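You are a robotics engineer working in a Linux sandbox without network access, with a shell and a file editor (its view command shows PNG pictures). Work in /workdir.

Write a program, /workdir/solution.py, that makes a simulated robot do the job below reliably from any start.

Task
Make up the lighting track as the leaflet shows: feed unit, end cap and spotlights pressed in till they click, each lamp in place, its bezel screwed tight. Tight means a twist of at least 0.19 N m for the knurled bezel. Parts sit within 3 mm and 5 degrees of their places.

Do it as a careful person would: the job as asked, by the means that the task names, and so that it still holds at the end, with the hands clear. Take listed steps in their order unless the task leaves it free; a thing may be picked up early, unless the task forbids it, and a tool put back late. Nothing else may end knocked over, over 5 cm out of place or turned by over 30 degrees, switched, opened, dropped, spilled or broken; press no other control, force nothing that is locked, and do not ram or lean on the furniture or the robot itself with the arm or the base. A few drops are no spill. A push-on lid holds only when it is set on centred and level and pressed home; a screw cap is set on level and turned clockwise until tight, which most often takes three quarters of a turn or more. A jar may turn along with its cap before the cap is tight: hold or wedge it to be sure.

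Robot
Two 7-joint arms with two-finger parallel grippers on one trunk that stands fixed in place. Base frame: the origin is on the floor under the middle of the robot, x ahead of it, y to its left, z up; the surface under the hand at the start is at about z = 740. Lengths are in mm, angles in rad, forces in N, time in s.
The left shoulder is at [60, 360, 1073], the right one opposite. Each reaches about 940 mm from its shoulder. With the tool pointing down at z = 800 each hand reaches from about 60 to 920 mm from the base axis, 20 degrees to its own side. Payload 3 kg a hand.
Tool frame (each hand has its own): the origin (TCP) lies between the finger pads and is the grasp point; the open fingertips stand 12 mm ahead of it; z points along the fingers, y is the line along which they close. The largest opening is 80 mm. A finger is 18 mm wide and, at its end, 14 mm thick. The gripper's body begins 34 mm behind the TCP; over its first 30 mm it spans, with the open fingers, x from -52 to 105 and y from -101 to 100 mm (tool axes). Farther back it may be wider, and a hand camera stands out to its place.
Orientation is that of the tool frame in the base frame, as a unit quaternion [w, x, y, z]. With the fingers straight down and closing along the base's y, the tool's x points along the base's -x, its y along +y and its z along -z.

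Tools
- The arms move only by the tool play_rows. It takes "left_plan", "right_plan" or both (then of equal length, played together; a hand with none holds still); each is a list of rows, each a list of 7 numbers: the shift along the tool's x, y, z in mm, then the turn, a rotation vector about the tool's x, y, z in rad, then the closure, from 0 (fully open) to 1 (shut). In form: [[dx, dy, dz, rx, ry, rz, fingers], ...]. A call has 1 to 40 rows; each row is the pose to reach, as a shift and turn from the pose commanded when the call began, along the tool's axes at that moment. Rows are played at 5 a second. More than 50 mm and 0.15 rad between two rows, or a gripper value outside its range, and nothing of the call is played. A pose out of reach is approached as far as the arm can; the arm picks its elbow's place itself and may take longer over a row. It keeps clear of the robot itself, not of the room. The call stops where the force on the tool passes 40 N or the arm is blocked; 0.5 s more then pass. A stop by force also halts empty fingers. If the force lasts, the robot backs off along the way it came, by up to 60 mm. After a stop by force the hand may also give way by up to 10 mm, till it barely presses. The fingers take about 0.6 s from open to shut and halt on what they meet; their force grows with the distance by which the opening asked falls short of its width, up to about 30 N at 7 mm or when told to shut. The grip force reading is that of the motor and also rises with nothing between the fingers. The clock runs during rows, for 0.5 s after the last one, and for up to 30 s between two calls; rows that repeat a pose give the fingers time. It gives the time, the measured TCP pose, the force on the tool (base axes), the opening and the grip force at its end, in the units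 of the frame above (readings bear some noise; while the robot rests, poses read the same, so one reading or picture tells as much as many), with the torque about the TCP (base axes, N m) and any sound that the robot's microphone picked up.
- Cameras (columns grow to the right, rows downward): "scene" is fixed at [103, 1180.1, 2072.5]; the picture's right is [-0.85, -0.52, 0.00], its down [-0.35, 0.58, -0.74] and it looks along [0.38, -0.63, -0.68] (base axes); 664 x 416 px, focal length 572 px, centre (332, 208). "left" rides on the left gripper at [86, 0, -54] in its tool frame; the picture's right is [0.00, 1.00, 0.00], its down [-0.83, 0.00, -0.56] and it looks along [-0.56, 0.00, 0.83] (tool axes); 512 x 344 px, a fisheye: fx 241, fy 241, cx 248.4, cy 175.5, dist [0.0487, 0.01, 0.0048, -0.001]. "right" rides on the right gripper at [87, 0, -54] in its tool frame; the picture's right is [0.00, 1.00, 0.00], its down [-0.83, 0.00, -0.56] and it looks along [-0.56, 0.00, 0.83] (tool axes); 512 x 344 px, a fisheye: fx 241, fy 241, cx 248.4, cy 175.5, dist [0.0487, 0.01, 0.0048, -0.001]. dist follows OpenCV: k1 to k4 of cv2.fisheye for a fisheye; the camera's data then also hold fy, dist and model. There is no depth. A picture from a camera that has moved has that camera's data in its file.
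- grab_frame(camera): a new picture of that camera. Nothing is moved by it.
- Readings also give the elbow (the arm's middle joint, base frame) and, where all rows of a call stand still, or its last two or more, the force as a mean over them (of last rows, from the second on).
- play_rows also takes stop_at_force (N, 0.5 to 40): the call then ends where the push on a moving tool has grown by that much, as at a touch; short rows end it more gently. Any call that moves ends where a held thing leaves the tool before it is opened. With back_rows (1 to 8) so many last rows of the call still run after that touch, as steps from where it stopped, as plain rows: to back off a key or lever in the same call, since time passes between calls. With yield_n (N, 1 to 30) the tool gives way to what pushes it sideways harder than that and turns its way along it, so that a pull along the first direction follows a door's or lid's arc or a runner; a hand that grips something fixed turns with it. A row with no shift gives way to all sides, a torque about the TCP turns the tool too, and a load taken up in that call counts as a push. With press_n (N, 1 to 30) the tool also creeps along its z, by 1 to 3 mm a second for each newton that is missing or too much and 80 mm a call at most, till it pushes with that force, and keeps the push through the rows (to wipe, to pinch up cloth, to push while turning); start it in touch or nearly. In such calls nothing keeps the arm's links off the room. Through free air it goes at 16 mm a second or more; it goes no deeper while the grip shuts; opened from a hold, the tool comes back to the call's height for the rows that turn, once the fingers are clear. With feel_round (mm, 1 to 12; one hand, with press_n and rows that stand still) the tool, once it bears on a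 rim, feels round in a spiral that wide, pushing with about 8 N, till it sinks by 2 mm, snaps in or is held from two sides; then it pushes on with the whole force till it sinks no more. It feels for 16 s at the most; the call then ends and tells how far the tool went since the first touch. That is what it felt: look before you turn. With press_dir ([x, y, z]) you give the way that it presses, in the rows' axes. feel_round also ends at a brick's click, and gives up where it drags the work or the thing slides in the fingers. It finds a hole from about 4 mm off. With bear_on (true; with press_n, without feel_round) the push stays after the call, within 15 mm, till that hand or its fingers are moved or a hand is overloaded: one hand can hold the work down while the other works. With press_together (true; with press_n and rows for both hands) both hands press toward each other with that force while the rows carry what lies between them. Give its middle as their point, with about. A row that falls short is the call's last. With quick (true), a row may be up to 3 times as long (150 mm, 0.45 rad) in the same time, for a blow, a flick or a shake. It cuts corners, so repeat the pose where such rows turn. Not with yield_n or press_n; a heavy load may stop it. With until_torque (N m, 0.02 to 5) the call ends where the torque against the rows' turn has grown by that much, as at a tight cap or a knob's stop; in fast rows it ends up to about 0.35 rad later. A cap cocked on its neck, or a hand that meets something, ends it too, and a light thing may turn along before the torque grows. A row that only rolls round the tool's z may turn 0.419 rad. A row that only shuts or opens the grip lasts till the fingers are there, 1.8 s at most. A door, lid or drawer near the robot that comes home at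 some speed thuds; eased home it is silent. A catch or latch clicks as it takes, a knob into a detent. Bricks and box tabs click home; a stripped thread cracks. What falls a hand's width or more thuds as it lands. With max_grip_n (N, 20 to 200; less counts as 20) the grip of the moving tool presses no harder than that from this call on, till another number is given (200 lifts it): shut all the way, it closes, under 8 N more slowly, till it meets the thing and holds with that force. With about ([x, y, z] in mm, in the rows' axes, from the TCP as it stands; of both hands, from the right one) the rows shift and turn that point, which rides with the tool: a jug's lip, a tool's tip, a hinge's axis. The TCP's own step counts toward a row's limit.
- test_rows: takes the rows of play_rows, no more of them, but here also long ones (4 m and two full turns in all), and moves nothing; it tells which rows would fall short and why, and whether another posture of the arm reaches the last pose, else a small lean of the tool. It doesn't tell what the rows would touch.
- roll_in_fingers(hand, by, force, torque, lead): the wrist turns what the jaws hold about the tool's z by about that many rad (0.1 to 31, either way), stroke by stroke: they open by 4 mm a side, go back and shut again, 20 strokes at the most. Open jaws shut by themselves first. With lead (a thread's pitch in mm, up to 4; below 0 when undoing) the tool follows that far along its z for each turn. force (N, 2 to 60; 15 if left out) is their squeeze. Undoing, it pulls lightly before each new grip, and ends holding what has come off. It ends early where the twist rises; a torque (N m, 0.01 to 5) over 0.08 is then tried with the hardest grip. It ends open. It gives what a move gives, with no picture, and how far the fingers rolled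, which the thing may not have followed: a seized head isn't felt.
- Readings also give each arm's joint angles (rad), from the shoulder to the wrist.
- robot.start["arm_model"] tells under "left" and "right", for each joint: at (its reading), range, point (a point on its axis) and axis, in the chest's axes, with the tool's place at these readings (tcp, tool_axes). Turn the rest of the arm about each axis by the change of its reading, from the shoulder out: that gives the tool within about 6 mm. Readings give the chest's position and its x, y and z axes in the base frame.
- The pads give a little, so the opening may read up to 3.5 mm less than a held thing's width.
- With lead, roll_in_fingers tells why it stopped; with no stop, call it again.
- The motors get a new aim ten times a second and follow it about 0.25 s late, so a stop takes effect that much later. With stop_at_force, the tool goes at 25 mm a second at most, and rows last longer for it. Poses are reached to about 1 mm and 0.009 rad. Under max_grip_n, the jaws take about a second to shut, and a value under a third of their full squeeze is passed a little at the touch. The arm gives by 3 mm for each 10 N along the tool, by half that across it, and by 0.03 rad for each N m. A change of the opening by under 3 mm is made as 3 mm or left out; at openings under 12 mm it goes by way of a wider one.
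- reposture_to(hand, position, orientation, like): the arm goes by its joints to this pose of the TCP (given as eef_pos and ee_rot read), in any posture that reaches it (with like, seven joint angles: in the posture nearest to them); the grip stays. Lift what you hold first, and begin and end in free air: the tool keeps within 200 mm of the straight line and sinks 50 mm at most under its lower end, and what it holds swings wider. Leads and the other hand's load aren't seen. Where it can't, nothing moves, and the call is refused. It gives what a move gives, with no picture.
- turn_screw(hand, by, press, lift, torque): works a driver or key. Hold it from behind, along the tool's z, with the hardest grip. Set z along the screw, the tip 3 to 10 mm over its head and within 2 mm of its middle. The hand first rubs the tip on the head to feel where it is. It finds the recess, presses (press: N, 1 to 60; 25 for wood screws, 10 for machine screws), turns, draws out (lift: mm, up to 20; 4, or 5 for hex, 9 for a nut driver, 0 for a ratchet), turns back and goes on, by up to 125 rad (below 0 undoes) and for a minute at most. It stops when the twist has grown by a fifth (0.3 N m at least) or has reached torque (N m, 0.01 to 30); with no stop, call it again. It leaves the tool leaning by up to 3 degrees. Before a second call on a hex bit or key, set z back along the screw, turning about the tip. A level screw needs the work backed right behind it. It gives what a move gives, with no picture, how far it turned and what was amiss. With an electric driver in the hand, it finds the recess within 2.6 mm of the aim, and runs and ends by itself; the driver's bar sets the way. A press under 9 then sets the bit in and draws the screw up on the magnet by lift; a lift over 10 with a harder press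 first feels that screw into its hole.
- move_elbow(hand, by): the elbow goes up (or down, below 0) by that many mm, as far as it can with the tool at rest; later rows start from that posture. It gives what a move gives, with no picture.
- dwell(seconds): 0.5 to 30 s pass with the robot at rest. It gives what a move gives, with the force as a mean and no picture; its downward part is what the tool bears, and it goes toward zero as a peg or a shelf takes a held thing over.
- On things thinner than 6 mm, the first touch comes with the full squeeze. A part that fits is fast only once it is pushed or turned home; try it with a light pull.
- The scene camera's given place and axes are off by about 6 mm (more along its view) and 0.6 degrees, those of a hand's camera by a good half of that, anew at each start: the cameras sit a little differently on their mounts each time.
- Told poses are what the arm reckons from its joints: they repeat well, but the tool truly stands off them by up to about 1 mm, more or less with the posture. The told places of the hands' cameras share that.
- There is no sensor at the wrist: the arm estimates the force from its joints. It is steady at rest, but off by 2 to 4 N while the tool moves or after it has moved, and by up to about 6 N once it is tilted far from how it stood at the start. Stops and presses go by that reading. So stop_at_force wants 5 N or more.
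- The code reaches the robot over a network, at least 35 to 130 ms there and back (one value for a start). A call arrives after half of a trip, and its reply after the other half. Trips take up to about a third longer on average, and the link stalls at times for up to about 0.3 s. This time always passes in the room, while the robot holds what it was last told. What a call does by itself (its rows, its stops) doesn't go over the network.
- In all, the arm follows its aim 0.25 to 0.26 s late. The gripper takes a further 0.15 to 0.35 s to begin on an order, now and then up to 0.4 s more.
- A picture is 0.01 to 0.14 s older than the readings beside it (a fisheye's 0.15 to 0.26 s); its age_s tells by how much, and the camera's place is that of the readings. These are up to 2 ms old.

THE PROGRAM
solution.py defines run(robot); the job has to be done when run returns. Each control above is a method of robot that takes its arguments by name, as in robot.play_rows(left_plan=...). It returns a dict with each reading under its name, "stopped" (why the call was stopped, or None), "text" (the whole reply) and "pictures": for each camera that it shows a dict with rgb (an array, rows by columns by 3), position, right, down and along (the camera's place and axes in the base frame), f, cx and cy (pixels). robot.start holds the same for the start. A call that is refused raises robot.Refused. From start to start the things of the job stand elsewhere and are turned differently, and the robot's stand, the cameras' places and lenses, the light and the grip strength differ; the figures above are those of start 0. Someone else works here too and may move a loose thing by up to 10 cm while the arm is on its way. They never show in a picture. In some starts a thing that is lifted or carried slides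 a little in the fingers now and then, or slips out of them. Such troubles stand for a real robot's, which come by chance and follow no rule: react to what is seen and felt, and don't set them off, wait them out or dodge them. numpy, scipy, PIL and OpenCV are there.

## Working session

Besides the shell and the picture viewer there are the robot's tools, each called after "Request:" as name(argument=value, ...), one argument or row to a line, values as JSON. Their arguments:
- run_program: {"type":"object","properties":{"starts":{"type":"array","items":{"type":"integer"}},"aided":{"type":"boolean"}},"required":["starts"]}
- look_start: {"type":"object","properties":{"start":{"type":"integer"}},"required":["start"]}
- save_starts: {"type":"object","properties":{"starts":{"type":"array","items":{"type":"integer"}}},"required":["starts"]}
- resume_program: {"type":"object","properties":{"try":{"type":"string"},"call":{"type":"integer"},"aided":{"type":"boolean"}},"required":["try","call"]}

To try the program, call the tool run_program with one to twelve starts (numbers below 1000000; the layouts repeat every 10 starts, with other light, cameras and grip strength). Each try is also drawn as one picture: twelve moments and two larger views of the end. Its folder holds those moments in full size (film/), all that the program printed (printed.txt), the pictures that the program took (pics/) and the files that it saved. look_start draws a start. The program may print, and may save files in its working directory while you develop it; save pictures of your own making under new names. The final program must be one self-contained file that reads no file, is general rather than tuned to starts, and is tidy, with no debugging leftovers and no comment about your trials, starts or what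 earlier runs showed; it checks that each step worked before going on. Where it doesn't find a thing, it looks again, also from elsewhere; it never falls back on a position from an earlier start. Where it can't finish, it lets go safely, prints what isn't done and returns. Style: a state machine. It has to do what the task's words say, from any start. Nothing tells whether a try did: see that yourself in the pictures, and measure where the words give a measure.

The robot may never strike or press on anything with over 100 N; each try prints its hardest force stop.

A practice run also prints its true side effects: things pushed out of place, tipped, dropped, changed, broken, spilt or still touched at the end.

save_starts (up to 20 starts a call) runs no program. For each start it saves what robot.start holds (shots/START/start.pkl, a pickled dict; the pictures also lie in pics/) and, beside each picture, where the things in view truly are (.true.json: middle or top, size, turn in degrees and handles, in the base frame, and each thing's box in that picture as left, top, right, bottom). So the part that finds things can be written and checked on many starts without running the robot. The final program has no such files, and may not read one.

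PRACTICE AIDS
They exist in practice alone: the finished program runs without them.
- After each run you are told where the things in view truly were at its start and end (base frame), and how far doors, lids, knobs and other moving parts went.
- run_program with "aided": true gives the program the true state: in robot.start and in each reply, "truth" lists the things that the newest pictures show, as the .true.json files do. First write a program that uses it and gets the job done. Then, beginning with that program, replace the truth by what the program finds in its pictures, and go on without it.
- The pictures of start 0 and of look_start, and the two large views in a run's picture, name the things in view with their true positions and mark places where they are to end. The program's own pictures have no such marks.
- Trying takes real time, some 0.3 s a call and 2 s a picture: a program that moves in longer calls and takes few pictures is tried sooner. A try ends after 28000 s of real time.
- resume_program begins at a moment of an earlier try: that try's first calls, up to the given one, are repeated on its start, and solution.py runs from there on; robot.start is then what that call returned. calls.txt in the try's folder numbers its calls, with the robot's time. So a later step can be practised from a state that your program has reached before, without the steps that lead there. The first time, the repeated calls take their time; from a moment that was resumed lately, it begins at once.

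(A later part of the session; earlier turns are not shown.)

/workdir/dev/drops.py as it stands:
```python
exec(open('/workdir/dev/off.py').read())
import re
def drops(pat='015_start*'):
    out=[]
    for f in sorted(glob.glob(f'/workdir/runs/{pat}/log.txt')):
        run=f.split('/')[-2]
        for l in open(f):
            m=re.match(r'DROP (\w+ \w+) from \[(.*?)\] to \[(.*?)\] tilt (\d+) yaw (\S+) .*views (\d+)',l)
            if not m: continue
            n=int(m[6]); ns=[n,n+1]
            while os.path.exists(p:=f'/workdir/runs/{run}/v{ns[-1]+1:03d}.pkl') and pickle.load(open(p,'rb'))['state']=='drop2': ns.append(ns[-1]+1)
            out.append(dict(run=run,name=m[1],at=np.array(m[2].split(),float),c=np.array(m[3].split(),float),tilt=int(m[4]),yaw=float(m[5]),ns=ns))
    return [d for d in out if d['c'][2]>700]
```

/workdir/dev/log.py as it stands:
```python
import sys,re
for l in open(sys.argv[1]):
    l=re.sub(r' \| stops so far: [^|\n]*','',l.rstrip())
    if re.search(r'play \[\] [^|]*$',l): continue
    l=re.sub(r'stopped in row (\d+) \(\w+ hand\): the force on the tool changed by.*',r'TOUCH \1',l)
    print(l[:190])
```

```bash
cd /workdir && cat src/60_job.py; cat dev/dbg.py dev/drop.py dev/sb.sh dev/build.py
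```

```text
# ---------------------------------------------------------------------------- the job

LOOKOUTS = ((600, 130), (680, 450))     # x and distance to the arm's own side of the places to look from
SEEN, SURE = 0.56, 0.72                 # scores at which a find is worth a closer look, and is beyond doubt
MOST_SETBACKS = 12                      # for one part
TIGHT = 0.45                            # N m: what is asked for, plus the noise of the reading
# How far over its seat a part can first touch something.
ENTRY = {FEED: TONGUE, BODY: TONGUE, CAP: TONGUE, LAMP: CUP_RIM - CUP_FLOOR, BEZEL: CUP_FLOOR + 32 - BEZEL_TIGHT}


class State(Enum):
    SURVEY = auto()
    CHOOSE = auto()
    SEARCH = auto()
    APPROACH = auto()
    GRIP = auto()
    CARRY = auto()
    SET_DOWN = auto()
    INSERT = auto()
    PRESS = auto()
    SCREW = auto()
    CHECK = auto()
    RECOVER = auto()
    FINISH = auto()


class Job:
    """The state machine.  Each state is a method that returns the next state or raises a Setback."""

    def __init__(self, robot):
        self.arms = [Arm(robot, "left"), Arm(robot, "right")]
        self.scene = Scene()
        self.arm = self.arms[0]         # the arm at work
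        self.part = self.plan = None
        self.hold = None                # the part's pose in the tool frame while it is held
        self.seat = None                # where the part goes, as last seen
        self.looks = 0                  # at a part since the last one that led to a grip
        self.tries = 0                  # setbacks in the present grip

    def run(self):
        state = State.SURVEY
        while state is not State.FINISH:
            try:
                state = getattr(self, state.name.lower())()
            except Exception as setback:
                thing = self.part or self.scene.track
                print(f"{thing.name}: {setback}")
                thing.setbacks += 1
                state = State.RECOVER
        self.finish()

    # -- moving

    def go(self, arm, target):
        """Bring an arm to a pose, with the other one out of its way."""
        for other in self.arms:
            if other is not arm:
                self.park(other)
        self.arm, arm.parked = arm, False
        arm.follow(self.scene.path(arm, target, None if self.hold is None else self.part, self.hold))

    def park(self, arm):
        if not arm.parked:
            arm.follow(self.scene.path(arm, arm.home))
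            arm.parked = True

    def nearest_arm(self, point):
        return min(self.arms, key=lambda arm: norm(arm.shoulder - point))

    def withdraw(self):
        self.arm.move(backed_off(self.arm.pose, HOVER), 20.0)

    def let_go(self):
        self.part.pose, self.hold = self.arm.pose @ self.hold, None
        self.arm.set_opening(spread(self.arm.opening))

    def tool_for(self, goal):
        """The tool pose that puts the held part at a goal, with the least turn of the hand."""
        now = self.arm.pose @ self.hold
        if self.part.shape.round:
            turned = goal[:3, :3].T @ now[:3, :3]
            goal = spun(goal, np.arctan2(turned[1, 0] - turned[0, 1], turned[0, 0] + turned[1, 1]))
        else:
            goal = min(alike_poses(self.part.shape, goal), key=lambda each: angle_between(each, now))
        return goal @ inv(self.hold)

    def rehearse(self, pick):
        """Ask the robot whether the arm gets to the part and on to its goal."""
        arm, place = self.plan.arm, self.plan.goal @ self.plan.grip
        way = arm.glide(lifted(pick, 100), lifted(place, 60))
        poses = [pick] + way[::len(way) // 12 + 1] + [lifted(place, 60), place]
        short = arm.short_rows(poses)
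        for row in (1, len(poses)):
            if row in short:
                self.part.bad_tools.append(poses[row - 1])
                raise Setback("the arm can't take the grasp")

    # -- looking

    def look_from(self, arm, tool):
        self.go(arm, tool)
        return arm.look()

    def look_round(self, arm, target, distance, angles):
        """Pictures of a place from those of some (roll, lean) that the arm can take."""
        for roll, lean in angles:
            tool = arm.aimed(target, distance, roll, lean)
            if tool is not None:
                with suppress(Setback):
                    yield self.look_from(arm, lifted(tool, max(0, LOWEST_LOOK - tool[2, 3])))

    def look_over_table(self, arms, failures):
        """Pictures of the whole table, from elsewhere after each failure."""
        change = (failures + 1) % 3 - 1
        for arm in arms:
            for x, y in LOOKOUTS:
                side = np.sign(arm.shoulder[1])
                yield self.look_from(arm, frame((x - 70 * abs(change), y * side, 1060), attitude(0.6 * change * side)))

    def calibrate(self, arm):
        """Learn from the track, seen from several sides, how the camera sits on the hand."""
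        track = self.scene.track
        along = np.clip(apply(inv(track.pose), arm.shoulder)[0], -100, 130)
        target = apply(track.pose, (along, 0, TRACK_TOP))
        views = list(self.look_round(arm, target, 240, ((0, -0.3), (1.2, 0), (0, 0.3), (-1.2, 0))))
        slack = (5, 5, 3, 0.004, 0.004, 0.02, 4, 4, 4, 0.012, 0.012, 0.012)
        pose, support, error = best_of([fit_edges(views, TRACK, track.pose @ frame((0, across, 0)), slack,
                                                  self.scene.things(track), (9, 6, 4, 3, 2, 2)) for across in (-5, 0, 5)])
        if len(views) < 3 or support < 0.75:
            return False
        track.pose, arm.mount_error = pose, arm.mount_error @ error
        return True

    def find(self, part, views, least):
        """Look all over some pictures for a part that stands as it is supplied."""
        pose, score = best_of([Search(view, part, self.scene.things(part)).best(upright_rests(part.shape)) for view in views])
        if score >= least:
            part.pose = pose
        return score >= least

    def find_again(self, part, view):
        """Look for a part where it was, then all over the picture."""
        pose, score = Search(view, part, self.scene.things(part), 0.6 * part.tumbled).judge(part.pose)
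        if score >= (0.5 if part.tumbled else 0.64):
            part.pose = pose
            return True
        return not part.tumbled and self.find(part, [view], 0.66)

    def loose_near(self, place, distance):
        return [part for part in self.scene.parts if part is not self.part and not part.done and part.pose is not None
                and norm((part.centre() - place)[:2]) < distance]

    def likely_places(self, part):
        """Places where a missing part may be; each picture is taken only once it is needed."""
        def seeds(views):
            for view in views:
                yield from Search(view, part, self.scene.things(part)).seeds(TABLE + 25, 2)

        arms = self.arms
        if part.last_seen is not None:
            place = np.r_[part.last_seen[:2], TABLE + 25]
            arms = sorted(arms, key=lambda arm: norm(arm.shoulder - place))
            yield from seeds(self.look_round(arms[0], place, 360, [(0, -0.3)]))
            yield place
        yield from seeds(self.look_over_table(arms, part.setbacks))

    def examine(self, part, place):
        """The best (pose, score) for a part round a place, from close by.  Neighbours that it has knocked away go missing."""
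        views = list(self.look_round(self.nearest_arm(place), place, 260, ((0, -0.45), (1.5, 0), (-1.5, 0), (0, 0.25))))
        if len(views) < 2:
            return None, 0.0
        for other in self.loose_near(place, 120):
            others = self.scene.things(other)
            fits = [Search(view, other, others, 0.6).judge(other.pose) for view in views if view.shows(other.centre()[None], others)[0]]
            if len(fits) > 1 and best_of(fits)[1] < 0.5:
                other.go_missing(other.centre())
        likely = [part.seat()] + ([] if part.taken_from is None else [part.taken_from])
        return Sighting(views, part, self.scene.things(part)).best(place, likely)

    def see_hold(self, view):
        """Learn from a picture how the part now sits in the fingers; False if it doesn't show."""
        pose, score = fit_held(view, self.part.shape, view.tool @ self.hold)
        if score >= 0.45:
            self.hold = inv(view.tool) @ pose
        return score >= 0.45

    # -- states

    def survey(self):
        """Find the track, the leaflet and the parts, and calibrate the cameras."""
        scene, track = self.scene, self.scene.track
        views = list(self.look_over_table(self.arms[::-1], track.setbacks))
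        pose, support = best_of(map(find_track, views[::2]))
        if support < 0.7:
            raise Setback("it can't be seen")
        track.pose = pose
        behind = apply(pose, (0, 280, 130))
        arm = self.nearest_arm(behind)
        pose, score = find_leaflet(list(self.look_round(arm, behind, 420, [(0, 0.6)])) + views[::2])
        scene.leaflet.pose = pose if score > 0.3 else None
        for part in sorted(scene.parts, key=lambda part: -part.shape.radius):
            self.find(part, views, SEEN)
        scene.place_block()
        calibrated = [self.calibrate(each) for each in sorted(self.arms, key=lambda each: each is arm)]
        if not (all if track.setbacks < 2 else any)(calibrated):
            raise Setback("the cameras can't be calibrated on it")
        return State.CHOOSE

    def choose(self):
        """Pick the next part of the leaflet's present step, and plan its way."""
        scene = self.scene
        open_parts = [part for part in scene.parts if not part.done and part.setbacks < MOST_SETBACKS]
        ready = [part for part in open_parts if part.needs.done]
        if not ready:
            return State.FINISH
        ready = [part for part in ready if part.rank() == min(map(Thing.rank, ready))]
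        for self.part in open_parts:
            if self.part.pose is None and (self.part in ready or self.part.searches == 0):
                return State.SEARCH
        if ready[0].shape is BODY:
            for self.part in open_parts:
                self.plan = early_plan(scene, self.arms, self.part) if self.part.shape.round else None
                if self.plan:
                    return State.APPROACH
        for parts in ([part for part in ready if part.tumbled], [part for part in ready if not part.tumbled]):
            plans = [(Planner(scene, self.arms, part, scene.things(part)).best(), part) for part in parts]
            if any(plan for plan, _ in plans):
                self.plan, self.part = min(plans, key=lambda pair: pair[0].cost if pair[0] else np.inf)
                return State.APPROACH
        self.part = min(ready, key=lambda part: part.blocked)
        self.part.blocked += 1
        self.part.go_missing(self.part.centre())
        raise Setback("no grasp is in reach and clear")

    def search(self):
        """Look for a part that may lie in any way: first round the place where it last was, then all over the table."""
        part, examined, best = self.part, [], (None, 0.0)
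        part.searches += 1
        for place in self.likely_places(part):
            if all(norm(place - other) > 45 for other in examined):
                examined.append(place)
                best = best_of([best, self.examine(part, place)])
            if best[1] >= SURE or len(examined) > 6:
                break
        if best[1] < SEEN:
            part.setbacks += 2
            raise Setback("it can't be found")
        part.pose, part.tumbled, part.searches = best[0], True, 0
        part.done = (part.fast or part.shape is LAMP) and part.on_seat(2.5)
        return State.CHOOSE

    def approach(self):
        """Hover over the part and look again, for things may have been moved."""
        part, plan, scene = self.part, self.plan, self.scene
        before = part.pose
        plan.arm.set_opening(spread(plan.width), move=False)
        view = self.look_from(plan.arm, backed_off(before @ plan.grip, HOVER))
        if not self.find_again(part, view):
            part.go_missing(part.centre())
            raise Setback("it isn't where it was")
        for other in self.loose_near(part.centre(), 200):
            if not other.tumbled and view.shows(other.centre()[None], [part])[0]:
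                self.find_again(other, view)
        pick = part.pose @ plan.grip
        if (norm(part.pose[:3, 3] - before[:3, 3]) < 15 and angle_between(part.pose, before) < 0.1
                and np.isfinite(plan.arm.strain(pick))
                and hand_gap(plan.arm, pick, spread(plan.width), scene.things(part), [scene.block, part.host], 1) > 1):
            self.looks = 0
            self.rehearse(pick)
            return State.GRIP
        self.looks += 1
        if self.looks % 4 == 0:
            raise Setback("its place doesn't settle")
        return State.CHOOSE

    def grip(self):
        """Go down round the part and close the fingers on it."""
        part, plan, arm = self.part, self.plan, self.arm
        pick = part.pose @ plan.grip
        arm.move(backed_off(pick, min(HOVER, highest(part.shape, part.pose) - lowest(fingers(0), pick) + 8)), 25.0)
        met = arm.lower(pick, 8.0, 4.0) > 2.5
        if not met:
            arm.set_opening(0)
        if met or abs(arm.opening - plan.width) > 5:
            if part.setbacks:
                part.bad_tools.append(pick)
                part.go_missing(part.centre())
            raise Setback("the fingers met something" if met else f"the fingers closed to {arm.opening:.0f} mm")
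        self.hold = inv(arm.pose) @ part.pose
        self.hold[1, 3] -= apply(self.hold, plan.grip[:3, 3])[1]
        seated = part.needs.done and part.shape is not LAMP and part.on_seat(6.0)
        self.seat, self.tries = part.seat(), 0
        part.taken_from, part.pose = part.pose, None
        arm.sounds.clear()
        if seated:
            return State.SCREW if part.shape is BEZEL else State.PRESS
        return State.CARRY

    def carry(self):
        plan = self.plan
        self.go(plan.arm, lifted(plan.goal @ plan.grip, ENTRY[self.part.shape] + 20 if plan.final else 45))
        if plan.final and abs(plan.arm.opening - plan.width) > 6:
            raise Setback("it has shifted in the fingers")
        return State.INSERT if plan.final else State.SET_DOWN

    def set_down(self):
        """Lower the part till it touches the table, and let go."""
        part, goal = self.part, self.plan.goal
        seen = self.see_hold(self.arm.look())
        height = self.arm.lower(lifted(self.tool_for(goal), -12)) - 12
        if height > 10 and self.tries < 4:
            raise Setback("its stop isn't free")
        self.let_go()
        part.pose, part.tumbled = frame((*part.pose[:2, 3], goal[2, 3]), goal[:3, :3]), False
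        if not seen or abs(height) > 4 or goal[2, 2] < 0.999:
            part.go_missing(part.centre())
        self.withdraw()
        return State.CHOOSE

    def insert(self):
        """See the part and its seat in one picture, line them up and go down till it bears on the seat."""
        part, arm, host = self.part, self.arm, self.part.host
        view = arm.look()
        if not self.see_hold(view):
            raise Setback("it doesn't show in the fingers")
        others = self.scene.things(host) + [replace(part, pose=view.tool @ self.hold)]
        slack = (1.2, 1.2, 0.6, 0.002, 0.002, 0.003 if host.shape is TRACK else 0.02)
        pose, support, _ = fit_edges([view], host.shape, host.pose, slack, others, (4, 3, 2, 2))
        self.seat = (pose if support > 0.5 else host.pose) @ frame(part.place)
        target = self.tool_for(self.seat)
        if part.shape is LAMP:
            target = lifted(target, max(0, apply(host.pose, (0, 0, CUP_RIM))[2] + 2 - lowest(fingers(0), target)))
        if hand_gap(arm, lifted(target, 4), arm.opening, self.scene.things(), [host, part.needs], 0) <= 0:
            raise Setback("as it sits in the fingers, there is no room for the hand")
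        arm.settle(lifted(self.tool_for(self.seat), ENTRY[part.shape] + 5), apply(self.hold, (0, 0, part.shape.bounds.low[2])))
        arm.sounds.clear()
        arm.lower(lifted(target, 0 if part.shape is LAMP else -3))

        def height():
            return arm.pose[2, 3] - target[2, 3]

        if not part.shape.round and 4 < height() < TONGUE - 3:
            arm.push(-height() - 3, 14.0)
        if height() > (14 if part.shape is BEZEL else 4):
            arm.press([arm.pose] * 5, 10.0, feel_round=5)
        if height() > (14 if part.shape is BEZEL else 4):
            raise Setback(f"it is stuck {height():.0f} mm over its seat")
        if part.shape is LAMP:
            self.let_go()
        return {LAMP: State.CHECK, BEZEL: State.SCREW}.get(part.shape, State.PRESS)

    def press(self):
        """Press the part in till it clicks.  If no click is heard, try it with a light pull."""
        arm, part = self.arm, self.part
        for force in (26.0, 32.0):
            if not arm.heard("snap"):
                arm.push(-22, force)
        level = (arm.pose @ self.hold)[2, 3] - self.seat[2, 3] < 3
        part.fast = arm.heard("snap") or (level and arm.push(6, 10.0))
        if not part.fast:
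            raise Setback("it doesn't click")
        self.let_go()
        return State.CHECK

    def screw(self):
        """Start the bezel on its thread, then turn it till it is tight."""
        arm, part = self.arm, self.part

        def start_thread():
            start = arm.pose
            arm.press([nudged(start, self.seat[:3, 3], np.eye(3), np.r_[0, 0, 0, -0.1 * k * UP]) for k in range(1, 13)], 6.0)
            return (arm.pose @ self.hold)[2, 3] - self.seat[2, 3] < THREAD_TRAVEL + 2.5

        if not start_thread():
            arm.press([arm.pose] * 5, 8.0, feel_round=3)
            if (arm.pose @ self.hold)[2, 3] - self.seat[2, 3] > THREAD_TRAVEL + 2.5:
                raise Setback("it doesn't take on the thread")
        self.let_go()
        arm.settle(frame(apply(self.seat, (0, 0, 18 + THREAD_TRAVEL)), attitude(arm.bearing(arm.pose) + arm.roll(arm.pose))))
        for _ in range(4):
            rolled, stopped = arm.twist(16.0, TIGHT, THREAD_PITCH)
            part.fast = stopped and rolled < 1.0
            if part.fast:
                break
        arm.set_opening(spread(self.plan.width))
        if not part.fast:
            part.go_missing(part.centre())
            raise Setback("it doesn't get tight")
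        return State.CHECK

    def check(self):
        """Draw back and see that the part sits on its seat."""
        part = self.part
        self.withdraw()
        slack = (1.5, 1.5, 1.5, 0.01, 0.01, 0 if part.shape.round else 0.02)
        part.pose, support, _ = fit_edges([self.arm.look()], part.shape, self.seat, slack, self.scene.things(part), (5, 3, 2, 2))
        if support < 0.55 or not part.on_seat(3.0):
            part.go_missing(part.centre())
            raise Setback("it doesn't show on its seat")
        part.done = True
        return State.CHOOSE

    def recover(self):
        """Get clear after a setback, and go on from what is left."""
        arm, part = self.arm, self.part
        if part is None:
            return State.SURVEY if self.scene.track.setbacks < 3 else State.FINISH
        if part.setbacks > MOST_SETBACKS + 5:
            return State.FINISH
        if self.hold is not None:
            arm.set_opening(0)
            if arm.opening > 6:
                self.tries += 1
                if self.tries > 1:
                    self.plan = way_down(self.scene, arm, part, self.hold, self.tries - 2)
                return State.CARRY
            self.hold = None
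            part.go_missing((arm.pose @ inv(self.plan.grip) @ frame(part.shape.centre))[:3, 3])
        elif arm.closure == 1:
            arm.set_opening(spread(arm.opening))
        if arm.pose[2, 3] < LOWEST_LOOK:
            self.withdraw()
        arm.set_opening(FULL_OPENING, move=False)
        return State.CHOOSE

    def finish(self):
        """Let go of what is still held, take the hands away and tell what is left."""
        with suppress(Setback):
            if self.hold is not None:
                self.arm.lower(lifted(self.arm.pose, TABLE + 15 - self.arm.pose[2, 3]), 8.0, 5.0)
                self.let_go()
                self.withdraw()
        for arm in self.arms:
            with suppress(Setback):
                self.park(arm)
        left = [part.name for part in self.scene.parts if not part.done]
        print("Not done: " + ", ".join(left) if left else "The track is made up.")


def run(robot):
    Job(robot).run()
import pickle, time as _time, traceback, os, builtins
_START=int((__import__('re').findall(r'start(\d+)',os.getcwd()) or [-1])[-1]); _F=open('log.txt','w')
def print(*a,**k): builtins.print(*a,**k,file=_F,flush=True)
np.set_printoptions(precision=1,suppress=True,linewidth=200)
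_KIND={'track feed unit':FEED,'track end cap':CAP,'spotlight body':BODY,'lamp module':LAMP,'knurled bezel':BEZEL}
_LOG={'views':[],'job':None,'truth':None,'state':'','n':0}
class _Spy:
    def __init__(s,r): s._r=r; s.start=r.start; s.Refused=r.Refused
    def __getattr__(s,name):
        f=getattr(s._r,name)
        def g(**k):
            r=f(**k); _LOG['n']+=1
            if name=='test_rows':
                if 'short' in r['text']: print('    test',r['text'][:250])
            elif name=='grab_frame': _LOG['truth']=r.get('truth'); _LOG['pic']=r['pictures'][k['camera']]
            else:
                h=k.get('hand') or ('left' if 'left_plan' in k else 'right')
                extra=[x[:160] for x in r['text'].split('\n') if not x.startswith(('stops so far','clock','left_','right_','chest','left j','right j'))]
                _LOG.setdefault('calls',[]).append((_LOG['n'],_LOG['state'],name,k,{a:b for a,b in r.items() if a.startswith(h) or a in('clock','stopped','heard')}))
                opt={a:b for a,b in k.items() if 'plan' not in a and a not in('press_dir','hand')}
                if extra or opt: print(f"    #{_LOG['n']} {h[0]} {name[:4]} {list(opt.values())} z{r[h+'_eef_pos'][2]} F{r[h+'_wrist_force']} Mz{r[h+'_moment'][2]} w{r[h+'_gripper_width']} g{r[h+'_grasp_force']}",*extra,sep=' | ')
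            return r
        return g
def _err(shape,T):
    L=[t for t in (_LOG['truth'] or []) if _KIND.get(t['name']) is shape]
    if not L or T is None: return ''
    c=apply(T,shape.centre); t=min(L,key=lambda t:norm(c-t['centre'])); k=1 if shape is CAP else 2
    return f"err{c-t['centre']}"+('' if shape.round else f" yaw{np.degrees(wrap(k*(np.arctan2(T[1,0],T[0,0])-np.radians(t['yaw'])))/k):.1f}")+f" tilt{np.degrees(np.arccos(min(1,T[2,2]))):.1f}/{t['tilt']}"
_look=Arm.look
def _look2(a):
    v=_look(a); j=_LOG['job']; v.n=len(_LOG['views'])
    rec=dict(_LOG['pic']); rec.update(side=a.side,tool=a.pose,opening=a.opening,mount=a.mount_error,truth=_LOG['truth'],state=_LOG['state'],call=_LOG['n'],part=j.part and j.part.name,hold=j.hold,
        poses={t.name:(t.pose,t.done) for t in j.scene.things()})
    _LOG['views'].append(1); rec['rgb']=cv2.imencode('.png',rec['rgb'])[1]; pickle.dump(rec,open(f'v{v.n:03d}.pkl','wb')); return v
Arm.look=_look2
_fit=fit_edges
def fit_edges(views,shape,T,*a,**k):
    r=_fit(views,shape,T,*a,**k)
    import sys; who=sys._getframe(1).f_code.co_name
    if who=='<listcomp>': who=sys._getframe(2).f_code.co_name
    if who in('insert','check','calibrate','screw') and views:
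        d=r[0][:3,3]-T[:3,3]
        print(f"    fit {who} v{views[0].n} q{r[1]:.2f} d{d} rot{np.degrees(turn_vector(r[0][:3,:3]@T[:3,:3].T))} "+(_err(shape,r[0]) if shape is not TRACK else f"at{r[0][:3,3]}")+(f" mount{r[2][:3,3]}{np.degrees(turn_vector(r[2][:3,:3]))}" if who=='calibrate' else ''))
    return r
_judge=Search.judge
def _judge2(s,T,*a):
    r=_judge(s,T,*a)
    import sys; f=sys._getframe(1)
    if f.f_code.co_name=='find_again' and (f.f_locals['part'] is _LOG['job'].part or r[1]<.64): print(f"    judge {f.f_locals['part'].name} v{s.view.n} q{r[1]:.2f} d{r[0][:3,3]-T[:3,3]} {_err(s.shape,r[0])}")
    return r
Search.judge=_judge2
_find=Job.find
def _find2(j,part,views,least):
    r=_find(j,part,views,least)
    if _LOG['state']!='survey' or not r: print(f"    find {part.name} v{views[0].n} {r} {part.pose[:3,3] if r else ''} {_err(part.shape,part.pose) if r else ''}")
    return r
Job.find=_find2
_held=fit_held
def fit_held(view,shape,T):
    r=_held(view,shape,T); R=view.tool[:3,:3]
    print(f"    held v{view.n} q{r[1]:.2f} d{R.T@(r[0][:3,3]-T[:3,3])} rot{np.degrees(R.T@turn_vector(r[0][:3,:3]@T[:3,:3].T))} "+_err(shape,r[0])); return r
_examine=Job.examine
def _examine2(j,part,place):
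    n=len(_LOG['views']); t=_time.process_time(); r=_examine(j,part,place)
    print(f"    examine {part.name} v{n}-{len(_LOG['views'])-1} near{place} q{r[1]:.2f} {'' if r[0] is None else apply(r[0],part.shape.centre)} {_err(part.shape,r[0])} cpu{_time.process_time()-t:.0f}"); return r
Job.examine=_examine2
def _wrap(name):
    f=getattr(Job,name)
    def g(j):
        _LOG['state']=name; P=j.plan
        if name=='approach':
            A=j.part.pose@P.grip; print(f"APPROACH {j.part.name} #{_LOG['n']} t{j.arm.reading['clock']} {P.arm.side} {'seat' if P.final else P.goal[:2,3]} at{j.part.pose[:3,3]} c{P.cost:.2f} z{P.grip[2,3]:.0f} w{P.width} tilt{tilt_of(A):.2f}/{tilt_of(P.goal@P.grip):.2f} roll{P.arm.roll(A):.1f}/{P.arm.roll(P.goal@P.grip):.1f} up{j.part.pose[2,2]:.2f}/{P.goal[2,2]:.2f} cpu{_time.process_time():.0f}")
        elif name not in('choose',): print(f"  {name} #{_LOG['n']}")
        try: r=f(j)
        except Setback: raise
        except Exception: print(traceback.format_exc()); builtins.print('BUG'); raise
        if name=='grip': print(f"    width {j.arm.opening} force {j.arm.read('grasp_force')} hold{j.hold[:3,3]}")
        return r
    setattr(Job,name,g)
for _s in State: _wrap(_s.name.lower())
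def run(robot):
    t0=_time.time(); j=Job(_Spy(robot)); _LOG['job']=j; 
    try: j.run()
    except Exception: print(traceback.format_exc()); raise
    finally: builtins.print(os.getcwd(),'undone',[p.name for p in j.scene.parts if not p.done],'setbacks',{p.name:p.setbacks for p in j.scene.parts if p.setbacks}); pickle.dump(_LOG['calls'],open('calls.pkl','wb'))
    print('real',round(_time.time()-t0),'cpu',round(_time.process_time()),'pictures',len(_LOG['views']))

_rng=np.random.default_rng(_START if _START>=0 else None); _dropped=set()
_carry=Job.carry
def _carry2(j):
    plan=j.plan
    if j.part.name in _dropped or _rng.random()>_PDROP[j.part.shape]: return _carry(j)
    _dropped.add(j.part.name)
    poses=j.scene.path(plan.arm,lifted(plan.goal@plan.grip,ENTRY[j.part.shape]+20 if plan.final else 45),j.part,j.hold)
    n=int(_rng.integers(min(4,len(poses)),len(poses)+1)); plan.arm.follow(poses[:n])
    print('FORCED DROP',j.part.name,plan.arm.pose[:3,3]); plan.arm.set_opening(80); plan.arm.play([plan.arm.pose]*4)
    raise Setback('forced drop')
Job.carry=_carry2
_PDROP={FEED:.5,CAP:.5,BODY:.25,LAMP:.2,BEZEL:.2}
#!/bin/bash
# setbacks and searches of runs
for r in "$@"; do echo "== $r"; python3 /workdir/dev/log.py $r/log.txt | grep -E "^[a-z]+ [a-z]+: |^track|examine|FORCED|Error|test |^real|out of reach|heard: (pop|crack|thud)" | cut -c1-175; done
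import sys,glob
# build.py [extra files...]  -> solution.py
core=''.join(open(f).read().rstrip('\n')+'\n\n\n' for f in sorted(glob.glob('/workdir/src/[1-9]*.py'))).rstrip('\n')+'\n'
open('/workdir/solution.py','w').write(core+''.join('\n\n'+open(f).read() for f in sys.argv[1:]))
```

```bash
cd /workdir && python3 dev/log.py runs/016_start38/log.txt | cut -c1-200 | head -150
```

```text
  survey #0
    fit calibrate v5 q0.91 d[ 4.8  4.5 -1.9] rot[-0.1 -0.  -0.3] at[723.7 151.  739.7] mount[0.2 0.3 2.9][-0.2 -0.2  0.3]
    fit calibrate v5 q0.92 d[-0.2  4.5 -1.9] rot[-0.1 -0.  -0.3] at[723.8 151.  739.7] mount[0.2 0.3 2.9][-0.2 -0.2  0.3]
    fit calibrate v5 q0.92 d[-5.1  4.5 -1.8] rot[-0.1 -0.  -0.3] at[723.8 151.  739.7] mount[0.3 0.3 2.9][-0.2 -0.2  0.3]
    fit calibrate v9 q0.95 d[ 6.2 -1.6  0.5] rot[-0. -0. -0.] at[724.9 149.4 740.2] mount[ 0.8 -0.4  1.2][-0.   0.1  0.2]
    fit calibrate v9 q0.95 d[ 1.2 -1.6  0.5] rot[-0. -0. -0.] at[725.  149.4 740.3] mount[ 0.7 -0.4  1.2][-0.   0.1  0.2]
    fit calibrate v9 q0.95 d[-3.8 -1.6  0.5] rot[-0. -0. -0.] at[725.  149.4 740.2] mount[ 0.7 -0.4  1.1][-0.   0.1  0.2]
APPROACH feed unit #30 t90.9 left seat at[727.6 408.5 762. ] c2.17 z46 w17.5 tilt0.08/0.08 roll0.1/0.6 up1.00/1.00 cpu29
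    judge feed unit v13 q0.83 d[0.3 2.5 0. ] err[ 0.9 -0.1  0. ] yaw-0.4 tilt0.0/0
  grip #33
    #35 l play [8.0] z809.1 F[0.3, -0.7, 0.6] Mz-0.01 w33.3 g0.0
    width 17.1 force 44.4 hold[ 3.3  0.2 47. ]
  carry #36
  insert #37
    held v14 q0.76 d[ 0.7 -0.2  0.1] rot[-0.  -0.   0.5] err[ 0.6 -0.2 -0.4] yaw-0.4 tilt0.0/0
    fit insert v14 q0.93 d[-0.   0.3  0.1] rot[ 0. -0.  0.] at[725.  149.7 740.4]
    #40 l play [6.0] z824.3 F[-1.3, -0.7, -0.5] Mz0.07 w17.1 g43.7 | TOUCH 14
    #41 l play [6.0] z824.3 F[-1.1, -0.5, -0.6] Mz0.08 w17.1 g44.2 | TOUCH 3
  press #41
    #42 l play [26.0] z822.5 F[-2.7, -0.3, 2.6] Mz-0.06 w17.1 g43.5 | heard: snap | TOUCH 11
  check #43
    fit check v15 q0.81 d[ 0.1 -0.1  0. ] rot[-0.   0.2 -0.7] err[ 0.3 -0.3  0.1] yaw-0.7 tilt0.2/0
APPROACH end cap #45 t125.2 left seat at[832.7  88.  755. ] c0.79 z16 w30.6 tilt0.16/0.16 roll-0.2/0.5 up1.00/1.00 cpu32
    judge end cap v16 q0.88 d[-1.1  4.5  0. ] err[-0.1 -0.1 -0.2] yaw-0.2 tilt0.0/0
  grip #48
    #50 l play [8.0] z771.8 F[0.1, -2.0, -0.9] Mz0.17 w47.0 g0.1
    width 29.9 force 44.0 hold[ 0.2  4.  17. ]
  carry #51
  insert #52
    held v17 q0.67 d[-0.3  0.2 -6.4] rot[  0.3 -16.2   0.6] err[-0.9 -0.4  5.7] yaw-0.7 tilt16.1/0
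    fit insert v17 q0.93 d[-0.1  0.5 -0.5] rot[-0.  0.  0.] at[724.9 150.  739.8]
    #55 l play [6.0] z806.1 F[1.1, -2.0, 0.1] Mz-0.13 w29.9 g44.3 | TOUCH 4
    #56 l play [6.0] z806.0 F[0.9, -2.2, 0.2] Mz-0.12 w29.9 g44.7 | TOUCH 3
    #57 l play [10.0, 5] z796.0 F[-1.1, -0.9, 1.7] Mz0.03 w29.9 g43.5 | the left tool went since the first touch: [3.1, 1.0, -9.6] | stopped in row 5 (left hand): it sank and bears again, or
end cap: it is stuck 9 mm over its seat
  recover #57
  carry #58
  insert #59
    held v18 q0.75 d[ 0.3 -0.2 -0.3] rot[ 0.  -0.  -0.3] err[-0.5 -0.3  6.6] yaw-0.4 tilt16.1/0
    fit insert v18 q0.93 d[ 0.   0.3 -0.2] rot[-0.  0.  0.] at[725.  149.7 740. ]
    #62 l play [6.0] z806.0 F[1.4, -1.2, 0.7] Mz-0.1 w29.9 g44.4 | TOUCH 5
    #63 l play [10.0, 5] z796.2 F[-0.9, 0.6, 1.6] Mz-0.01 w29.9 g44.2 | the left tool went since the first touch: [1.9, 0.5, -9.3] | stopped in row 5 (left hand): it sank and bears again, or
end cap: it is stuck 10 mm over its seat
  recover #63
  carry #64
  set_down #65
    held v19 q0.70 d[-0.8  0.5  2.7] rot[ 0.   8.2 -1.7] err[ 0.6 -0.   3.8] yaw1.7 tilt7.6/16
    #67 l play [6.0] z774.6 F[0.7, -1.9, -0.7] Mz0.12 w29.9 g44.3 | TOUCH 21
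    #68 l play [6.0] z774.3 F[0.1, -1.3, -0.3] Mz-0.1 w29.9 g44.1 | TOUCH 3
  search #70
    examine end cap v21-24 near[576.   0. 765.] q0.87 [575.6  -1.3 753.6] err[-0.4 -0.3 -0.4] yaw-0.6 tilt0.9/0 cpu42
APPROACH end cap #83 t213.0 right seat at[575.8   2.7 754.7] c0.15 z14 w30.6 tilt0.02/0.00 roll-0.6/-0.4 up1.00/1.00 cpu76
    judge end cap v25 q0.87 d[-1.3  1.5  0. ] err[-1.6  1.2 -0.4] yaw-0.0 tilt0.9/0
  grip #87
    #89 r play [8.0] z768.7 F[-2.7, 0.4, 2.2] Mz0.22 w47.0 g0.1
    width 29.9 force 43.7 hold[ 0.5  4.  14. ]
  carry #90
  insert #91
    held v26 q0.70 d[ 1.4  0.6 -0.2] rot[-0.  -0.3  0.5] err[-2.6  1.6 -0.6] yaw-1.0 tilt0.4/1
    fit insert v26 q0.92 d[-0.8  1.5 -0.3] rot[ 0. -0. -0.] at[724.1 150.9 740. ]
    #96 r play [6.0] z797.6 F[-2.4, -1.2, 2.5] Mz0.1 w29.9 g43.6 | TOUCH 10
    #97 r play [6.0] z796.3 F[-2.6, -2.0, 0.1] Mz0.21 w29.9 g43.8 | TOUCH 4
    #98 r play [14.0] z790.1 F[-6.6, -2.1, 5.5] Mz0.23 w29.9 g43.7
  press #98
    #99 r play [26.0] z788.8 F[-5.9, -2.7, 3.0] Mz0.29 w29.9 g44.2 | heard: snap | TOUCH 10
  check #100
    fit check v27 q0.94 d[ 0.7  0.6 -1.8] rot[-0.1  0.1  0.3] err[-0.6  1.6 -0.8] yaw0.1 tilt0.2/0
end cap: it doesn't show on its seat
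  recover #102
  search #103
    examine end cap v29-32 near[848. 264. 765.] q0.21 [899.9 256.8 879.1] err[174.9 296.8 105.1] yaw-168.7 tilt105.7/0 cpu75
    examine end cap v33-36 near[768. 196. 765.] q0.17 [761.1 199.1 889.4] err[ 36.1 239.1 115.4] yaw-13.6 tilt83.4/0 cpu66
    examine end cap v37-40 near[724.4 -38.4 765. ] q0.71 [724.3 -38.6 773.2] err[-0.7  1.4 -0.8] yaw0.6 tilt1.8/0 cpu60
    examine end cap v42-45 near[ 976. -400.  765.] q0.02 [ 933.  -448.7  761.4] err[ 208.  -408.7  -12.6] yaw-115.5 tilt104.5/0 cpu40
    examine end cap v46-49 near[964. 120. 765.] q0.00 [918.   74.3 756.7] err[193.  114.3 -17.3] yaw88.0 tilt66.4/0 cpu38
APPROACH end cap #163 t586.4 right seat at[724.3 -34.6 774.5] c0.83 z22 w35.4 tilt0.03/0.00 roll1.1/1.1 up1.00/1.00 cpu364
    judge end cap v53 q0.76 d[-0.6  1.   0. ] err[-1.3  2.5 -0.8] yaw0.2 tilt1.8/0
  grip #167
    #169 r play [8.0] z796.7 F[-2.0, -2.0, 1.4] Mz0.11 w51.0 g0.0
    width 34.8 force 43.6 hold[ 0.9  0.1 22. ]
  press #170
    #171 r play [26.0] z796.4 F[-2.8, -2.2, 2.9] Mz0.0 w34.8 g43.6 | TOUCH 10
    #172 r play [32.0] z795.5 F[-3.0, -2.6, 1.5] Mz0.1 w34.8 g44.0 | TOUCH 13
    #173 r play [10.0] z795.5 F[-3.2, -2.7, 1.2] Mz0.1 w34.8 g43.8 | TOUCH 5
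  check #174
    fit check v54 q0.89 d[-0.9  1.8 -0.8] rot[-0.2 -0.   0.1] err[-1.3  1.3  0.6] yaw-0.0 tilt0.3/0
APPROACH white spotlight #176 t618.1 left seat at[762.6 500.7 762. ] c0.09 z81 w52.0 tilt0.00/0.00 roll-0.3/0.6 up1.00/1.00 cpu508
    judge white spotlight v55 q0.87 d[0.3 0.1 0. ] err[ 1.9 -0.2  0. ] yaw-0.4 tilt0.0/0
  grip #180
    #182 l play [8.0] z842.8 F[-1.2, -1.0, -0.5] Mz-0.01 w67.9 g0.0
    width 51.0 force 43.6 hold[-0.7 -0.5 81.3]
  carry #183
  insert #184
    held v56 q0.78 d[1.  0.3 0.4] rot[ 0.2  0.1 -0.4] err[ 0.2 -0.5 -0.4] yaw0.7 tilt1.0/1
    fit insert v56 q0.92 d[-0.3  0.2 -0.2] rot[-0.  0.  0.] at[724.7 149.6 740. ]
    #187 l play [6.0] z859.0 F[-0.3, -1.3, -2.3] Mz-0.05 w51.0 g43.7 | TOUCH 12
    #188 l play [6.0] z859.0 F[-0.1, -1.4, -2.2] Mz-0.02 w51.0 g43.8 | TOUCH 4
  press #188
    #189 l play [26.0] z857.5 F[-3.0, -1.1, -1.3] Mz-0.11 w51.0 g43.7 | heard: snap | TOUCH 11
  check #190
    fit check v57 q0.85 d[ 0.8 -0.4 -0. ] rot[-0.1 -0.  -0. ] err[ 0.4 -0.6  0. ] yaw-0.1 tilt0.2/0
APPROACH gold spotlight #192 t684.0 left seat at[809.3 378.8 762. ] c0.13 z81 w52.0 tilt0.00/0.00 roll-1.1/-0.2 up1.00/1.00 cpu510
    judge gold spotlight v58 q0.93 d[-1.7  0.9  0. ] err[ 0.6 -0.3  0. ] yaw-0.6 tilt0.0/0
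  grip #195
    #197 l play [8.0] z843.1 F[-1.3, -1.4, 0.0] Mz0.11 w67.0 g0.1
    width 51.3 force 43.9 hold[-0.1 -0.1 81.1]
  carry #198
    #199 l play [] z992.8 F[-0.6, -1.5, -0.6] Mz0.03 w7.5 g0.0 | stopped in row 7 (left hand): the held thing left the tool; the commanded pose is now the measured one
gold spotlight: it has slipped out of the fingers
  recover #199
  search #200
    examine gold spotlight v60-63 near[884. 276. 765.] q0.86 [879.6 290.2 764.4] err[ 0.6 -0.8 -1.6] yaw0.5 tilt90.0/90 cpu25
APPROACH black spotlight #211 t724.0 left seat at[842.4 469.4 762. ] c0.33 z81 w52.0 tilt0.08/0.08 roll0.3/1.0 up1.00/1.00 cpu536
    judge black spotlight v64 q0.75 d[-0.   0.4  0. ] err[ 0.4 -0.2  0. ] yaw0.7 tilt0.0/0
  grip #214
    #216 l play [8.0] z843.1 F[-1.2, -1.1, 0.5] Mz0.02 w67.9 g0.0
    width 51.6 force 43.8 hold[ 5.9  0.2 80.9]
  carry #217
    #218 l play [] z942.0 F[-0.3, -0.6, 0.3] Mz-0.06 w41.5 g0.1 | stopped in row 6 (left hand): the held thing left the tool; the commanded pose is now the measured one
black spotlight: it has slipped out of the fingers
  recover #218
  search #219
    examine black spotlight v66-69 near[904. 472. 765.] q0.76 [840.9 468.5 806.1] err[ 0.9 -0.5  0.1] yaw0.8 tilt0.3/0 cpu26
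APPROACH black spotlight #230 t784.4 left seat at[841.2 468.4 762.1] c0.30 z81 w52.0 tilt0.01/0.00 roll0.1/0.9 up1.00/1.00 cpu563
    judge black spotlight v70 q0.80 d[-0.  -0.1  0. ] err[ 0.9 -0.6  0.1] yaw0.0 tilt0.3/0
  grip #233
    #235 l play [8.0] z842.8 F[-0.6, -0.4, 0.3] Mz0.11 w67.9 g0.1
    width 51.3 force 43.9 hold[ 0.6  0.1 80.9]
  carry #236
  insert #237
    held v71 q0.82 d[0.1 0.1 0.2] rot[0.1 0.1 0.2] err[ 0.4 -0.6 -0. ] yaw0.1 tilt0.4/0
    fit insert v71 q0.88 d[ 0.1  0.  -0.2] rot[-0.  -0.   0.1] at[725.1 149.5 740. ]
    #242 l play [6.0] z858.7 F[-0.6, -1.8, -1.3] Mz0.01 w51.3 g44.3 | TOUCH 12
    #243 l play [6.0] z858.7 F[-0.4, -2.3, -1.5] Mz0.06 w51.3 g43.7 | TOUCH 4
  press #243
    #244 l play [26.0] z856.9 F[-4.9, -1.9, -0.9] Mz0.03 w51.3 g44.0 | heard: snap | TOUCH 10
  check #245
    fit check v72 q0.83 d[ 0.9  0.4 -0. ] rot[ 0.1 -0.1 -0. ] err[ 0.8 -0.  -0.1] yaw-0.1 tilt0.2/0
gold spotlight: no grasp is in reach and clear
  recover #247
  search #248
    examine gold spotlight v74-77 near[884. 276. 765.] q0.86 [879.6 290.1 764.5] err[ 0.6 -0.9 -1.5] yaw0.2 tilt90.0/90 cpu26
gold spotlight: no grasp is in reach and clear
  recover #259
  search #260
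    examine gold spotlight v79-82 near[884. 276. 765.] q0.86 [879.5 290.1 764.6] err[ 0.5 -0.9 -1.4] yaw0.2 tilt89.8/90 cpu24
APPROACH orange lamp #271 t918.5 right [560.  -0.] at[ 680.8 -198.4  740. ] c1.52 z26 w38.0 tilt0.00/0.00 roll0.0/0.0 up1.00/1.00 cpu618
    judge orange lamp v83 q0.94 d[ 3.5 -1.2  0. ] err[-0.7  1.4 -0.2] tilt0.0/0
  grip #275
    #277 r play [8.0] z766.0 F[-1.3, 1.0, 1.6] Mz0.4 w53.6 g0.1
```

```bash
cd /workdir && cat dev/t20.py dev/off.py dev/t8.py dev/t16.py
```

```text
exec(open('/workdir/dev/off.py').read())
import collections
rng=np.random.default_rng(0); R=collections.defaultdict(list)
for f in sorted(sum((glob.glob(f'/workdir/runs/{p}/v*.pkl') for p in sys.argv[1:]),[])):
    r=pickle.load(open(f,'rb'))
    if r['hold'] is None or r['state'] not in('insert','set_down'): continue
    v,r,S=rec(f.split('/')[-2],int(f[-7:-4])); p=r['P']; tool=v.tool; T0=tool@r['hold']; ax=tool[:3,:3]; pv=tool[:3,3]
    t=min((t for t in r['truth'] if KIND.get(t['name']) is p.shape),key=lambda t:norm(apply(T0,p.shape.centre)-t['centre']))
    def err(T): return np.r_[ax.T@(apply(T,p.shape.centre)-t['centre']),np.degrees(np.arccos(min(1,T[2,2])))-t['tilt']]
    sl=np.array((1.0, 0.5, 1.0, 0.005, 0.008, 0.02*(not p.shape.round)))
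    def ident(T): return fit_edges([v],p.shape,T,sl,(),(6,4,3,2,2,2),ax,pv)[:2]
    A,q=ident(T0); B,qb=fit_held(v,p.shape,T0); e=err(T0)
    if norm(e[:3])>2.8 or abs(e[3])>2.2 or q<.62 or norm(err(B)[:3])>2.8 or abs(err(B)[3])>2.5: print(f[-11:-4],f'{p.name:15s} prior',np.round(e,1),f'id q{q:.2f}',np.round(err(A),1),f'multi q{qb:.2f}',np.round(err(B),1))
    R[p.shape].append([q,qb-q]+[ident(nudged(T0,pv,ax,np.array(d)))[1] for d in((0,0,-3,0,0,0),(0,0,-6,0,0,0),(4,0,0,0,0,0),(0,0,0,0,.1,0),(0,0,0,0,-.2,0))])
for k,a in R.items():
    a=np.array(a); print([n for n,s in KIND.items() if s is k][0],len(a)); print(' ',np.percentile(a,10,0),'\n ',np.percentile(a,90,0))
import sys,glob,json,pickle,time,os
for f in sorted(glob.glob('/workdir/src/[1-8]*.py')): exec(compile(open(f).read(),f,'exec'))
sys.path.insert(0,'/workdir/dev'); from mont import mont
np.set_printoptions(precision=2,suppress=True,linewidth=170)
class FakeArm:
    def __init__(s,h): s.side=h; s.mount_error=np.eye(4)
def mkview(p,h,read,arm=None):
    a=arm or FakeArm(h); q=read[h+'_ee_rot']; a.pose=frame(read[h+'_eef_pos'],Rotation.from_quat([*q[1:],q[0]]).as_matrix()); a.opening=read[h+'_gripper_width']
    return View(p,a)
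def loadv(f,h,arm=None):
    p=pickle.load(open(f,'rb')); return mkview(p,h,p['read'],arm)
def draw(view,items,sc=2):
    im=cv2.resize(np.clip(view.rgb[...,::-1],0,255).astype(np.uint8),None,fx=sc,fy=sc,interpolation=cv2.INTER_CUBIC)
    for shape,T in items:
        px=view.edges_of(shape,T,())[1] if shape.lines else view.project(apply(T,shape.skin))
        for q in px: cv2.circle(im,tuple(int(a) for a in np.round(q*sc+(sc-1)/2)),1,(0,255,0),-1)
    return np.ascontiguousarray(im[::-1,::-1])
KIND={'track feed unit':FEED,'track end cap':CAP,'spotlight body':BODY,'lamp module':LAMP,'knurled bezel':BEZEL}
def yawof(T): return np.degrees(np.arctan2(T[1,0],T[0,0]))
def rec(run,n):
    "recorded view -> (view, record, things)"
    r=pickle.load(open(f'/workdir/runs/{run}/v{n:03d}.pkl','rb')); r['rgb']=cv2.imdecode(r['rgb'],1)
    a=FakeArm(r['side']); a.pose=r['tool']; a.opening=r['opening']; a.mount_error=r['mount']
    S=Scene()
    for t in [S.track,S.leaflet,S.block]+S.parts:
        if t.name in r['poses']: t.pose,t.done=r['poses'][t.name]
    r['P']=next((p for p in S.parts if p.name==r['part']),None)
    return View(r,a),r,S
def crop(view,im,point,w,h,sc):
    c=view.project(np.array(point,float))*sc; c=np.array(im.shape[1::-1])-c
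    return cv2.getRectSubPix(im,(w,h),tuple(map(float,c)))
exec(open('/workdir/dev/off.py').read())
class Rb: pass
COL={}
def scene_of(s):
    D=f'/workdir/runs/012_start{s}/'; rb=Rb(); rb.start=pickle.load(open(f'/workdir/shots/{s}/start.pkl','rb'))
    arms=[Arm(rb,h) for h in('left','right')]
    f=f'/workdir/dev/scene{s}.pkl'; S=Scene()
    if not os.path.exists(f):
        V=[loadv(D+n+'.pkl',h) for n,h in(('l0','left'),('r0','right'),('l2','left'))]; V1=loadv(D+'l1.pkl','left')
        truth={(t['name'],tuple(t['centre'])):t for n in('l0','r0','l2') for t in pickle.load(open(D+n+'.pkl','rb'))['truth']}.values()
        T,q=find_track(V[0]); S.track.pose=frame((725,round(T[1,3]/50)*50,740),turn(z=-np.pi/2)); S.leaflet.pose=find_leaflet([V1,V[0]])[0]
        for p in sorted(S.parts,key=lambda p:(-p.shape.radius,p.colour!='gold')):
            p.pose,sc=max((Search(v,p,S.things()).best(upright_rests(p.shape)) for v in V),key=lambda f:f[1])
            t=min((t for t in truth if KIND.get(t['name']) is p.shape),key=lambda t:norm(p.centre()[:2]-t['centre'][:2]))
            R=turn(z=np.radians(t['yaw'])); p.pose=frame((*(np.array(t['centre'])-R@p.shape.centre)[:2],upright_rests(p.shape)[0][2,3]),R)
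        st=[p for p in S.parts if p.shape in(BODY,FEED)]
        S.block.pose=frame((*np.mean([p.pose[:2,3] for p in st],0),TABLE),st[0].pose[:3,:3])
        pickle.dump({t.name:t.pose for t in S.things()},open(f,'wb'))
    d=pickle.load(open(f,'rb'))
    for t in [S.track,S.leaflet,S.block]+S.parts: t.pose=d[t.name]
    return arms,S
def desc(S,p,P):
    if P is None: return 'NONE'
    a=P.arm; A=p.pose@P.grip; B=P.goal@P.grip
    return f"{a.side[0]} {'' if P.final else 'relay'+str(P.goal[:2,3].round())} c{P.cost:.2f} z{P.grip[2,3]:.0f} w{P.width:.0f} tilt{tilt_of(A):.2f} roll{a.roll(A):.1f}/{a.roll(B):.1f} gap{hand_gap(a,A,P.width+PLAY,S.things(p),[S.block]):.0f}/{hand_gap(a,B,P.width+PLAY,S.things(p),[S.block,p.host,p.needs]):.0f}"
if __name__=='__main__':
  for s in map(int,sys.argv[1:]):
    arms,S=scene_of(s); print('==',s)
    for step in range(1,6):
        todo=[p for p in S.parts if p.step==step]
        if step==3:
            for p in S.parts:
                if p.step>3:
                    t0=time.time(); P=early_plan(S,arms,p)
                    if P: print('EARLY',p.name,desc(S,p,P),f'[{time.time()-t0:.1f}]'); p.pose=P.goal
        todo.sort(key=lambda p:norm(p.pose[:2,3]-arms[0].shoulder[:2]))
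        for p in todo:
            t0=time.time(); P=Planner(S,arms,p,S.things(p)).best(); out=''; c=P.cost-1.5*(not P.final) if P else 9
            if P and not P.final:
                out=desc(S,p,P)+' -> '; p.pose=P.goal; P=Planner(S,arms,p,S.things(p)).best()
            if c>.8 or time.time()-t0>3: print(f'{p.name:16}',out+desc(S,p,P),f'[{time.time()-t0:.1f}]',flush=True)
            p.pose=p.seat(); p.done=True
exec(open('/workdir/dev/drops.py').read())
class Rb: pass
def desc(S,p,P):
    if P is None: return 'NONE'
    a=P.arm; A=p.pose@P.grip; B=P.goal@P.grip
    return f"{a.side[0]} {'' if P.final else 'relay'+str(P.goal[:2,3].round())+'u'+str(upset(P.goal[2,2]))} c{P.cost:.2f} w{P.width:.0f} tilt{tilt_of(A):.2f}/{tilt_of(B):.2f}"
res=pickle.load(open(sys.argv[1],'rb')); only=sys.argv[2:]
for d,T,q in res:
    if only and f"{d['run'][-2:]}:{d['ns'][2]}" not in only: continue
    s=int(d['run'][-2:]); rb=Rb(); rb.start=pickle.load(open(f'/workdir/shots/{s%40}/start.pkl','rb')); arms=[Arm(rb,h) for h in('left','right')]
    v,r,S=rec(d['run'],d['ns'][2]); P=r['P']
    # other dropped things: use found poses
    for d2,T2,q2 in res:
        if d2['run']==d['run'] and d2['ns'][2]<d['ns'][2]:
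            o=next(p for p in S.parts if p.name==d2['name']); o.pose=T2
    for p in S.parts:
        if p.done and norm(p.pose[:3,3]-(p.host.pose@frame(p.place))[:3,3])>5 : p.done=False
    P.done=False; P.pose=T
    # hosts in place
    if P.shape.round:
        for p in S.parts:
            if p.shape is BODY: p.pose=p.seat(); p.done=True
        if P.shape is BEZEL: P.needs.pose=P.needs.seat(); P.needs.done=True
    out=''; t0=time.time(); c=P.centre()
    for leg in range(4):
        pl=Planner(S,arms,P,S.things(P)).best(); out+=' > '+desc(S,P,pl)
        if pl is None or pl.final: break
        P.pose=pl.goal
    print(f"{d['run'][-2:]}:{d['ns'][2]}",f"{d['name']:15s} {np.round(c)} tilt{np.degrees(np.arccos(np.clip(T[2,2],-1,1))):.0f}",out,f'[{time.time()-t0:.0f}]',flush=True)
```

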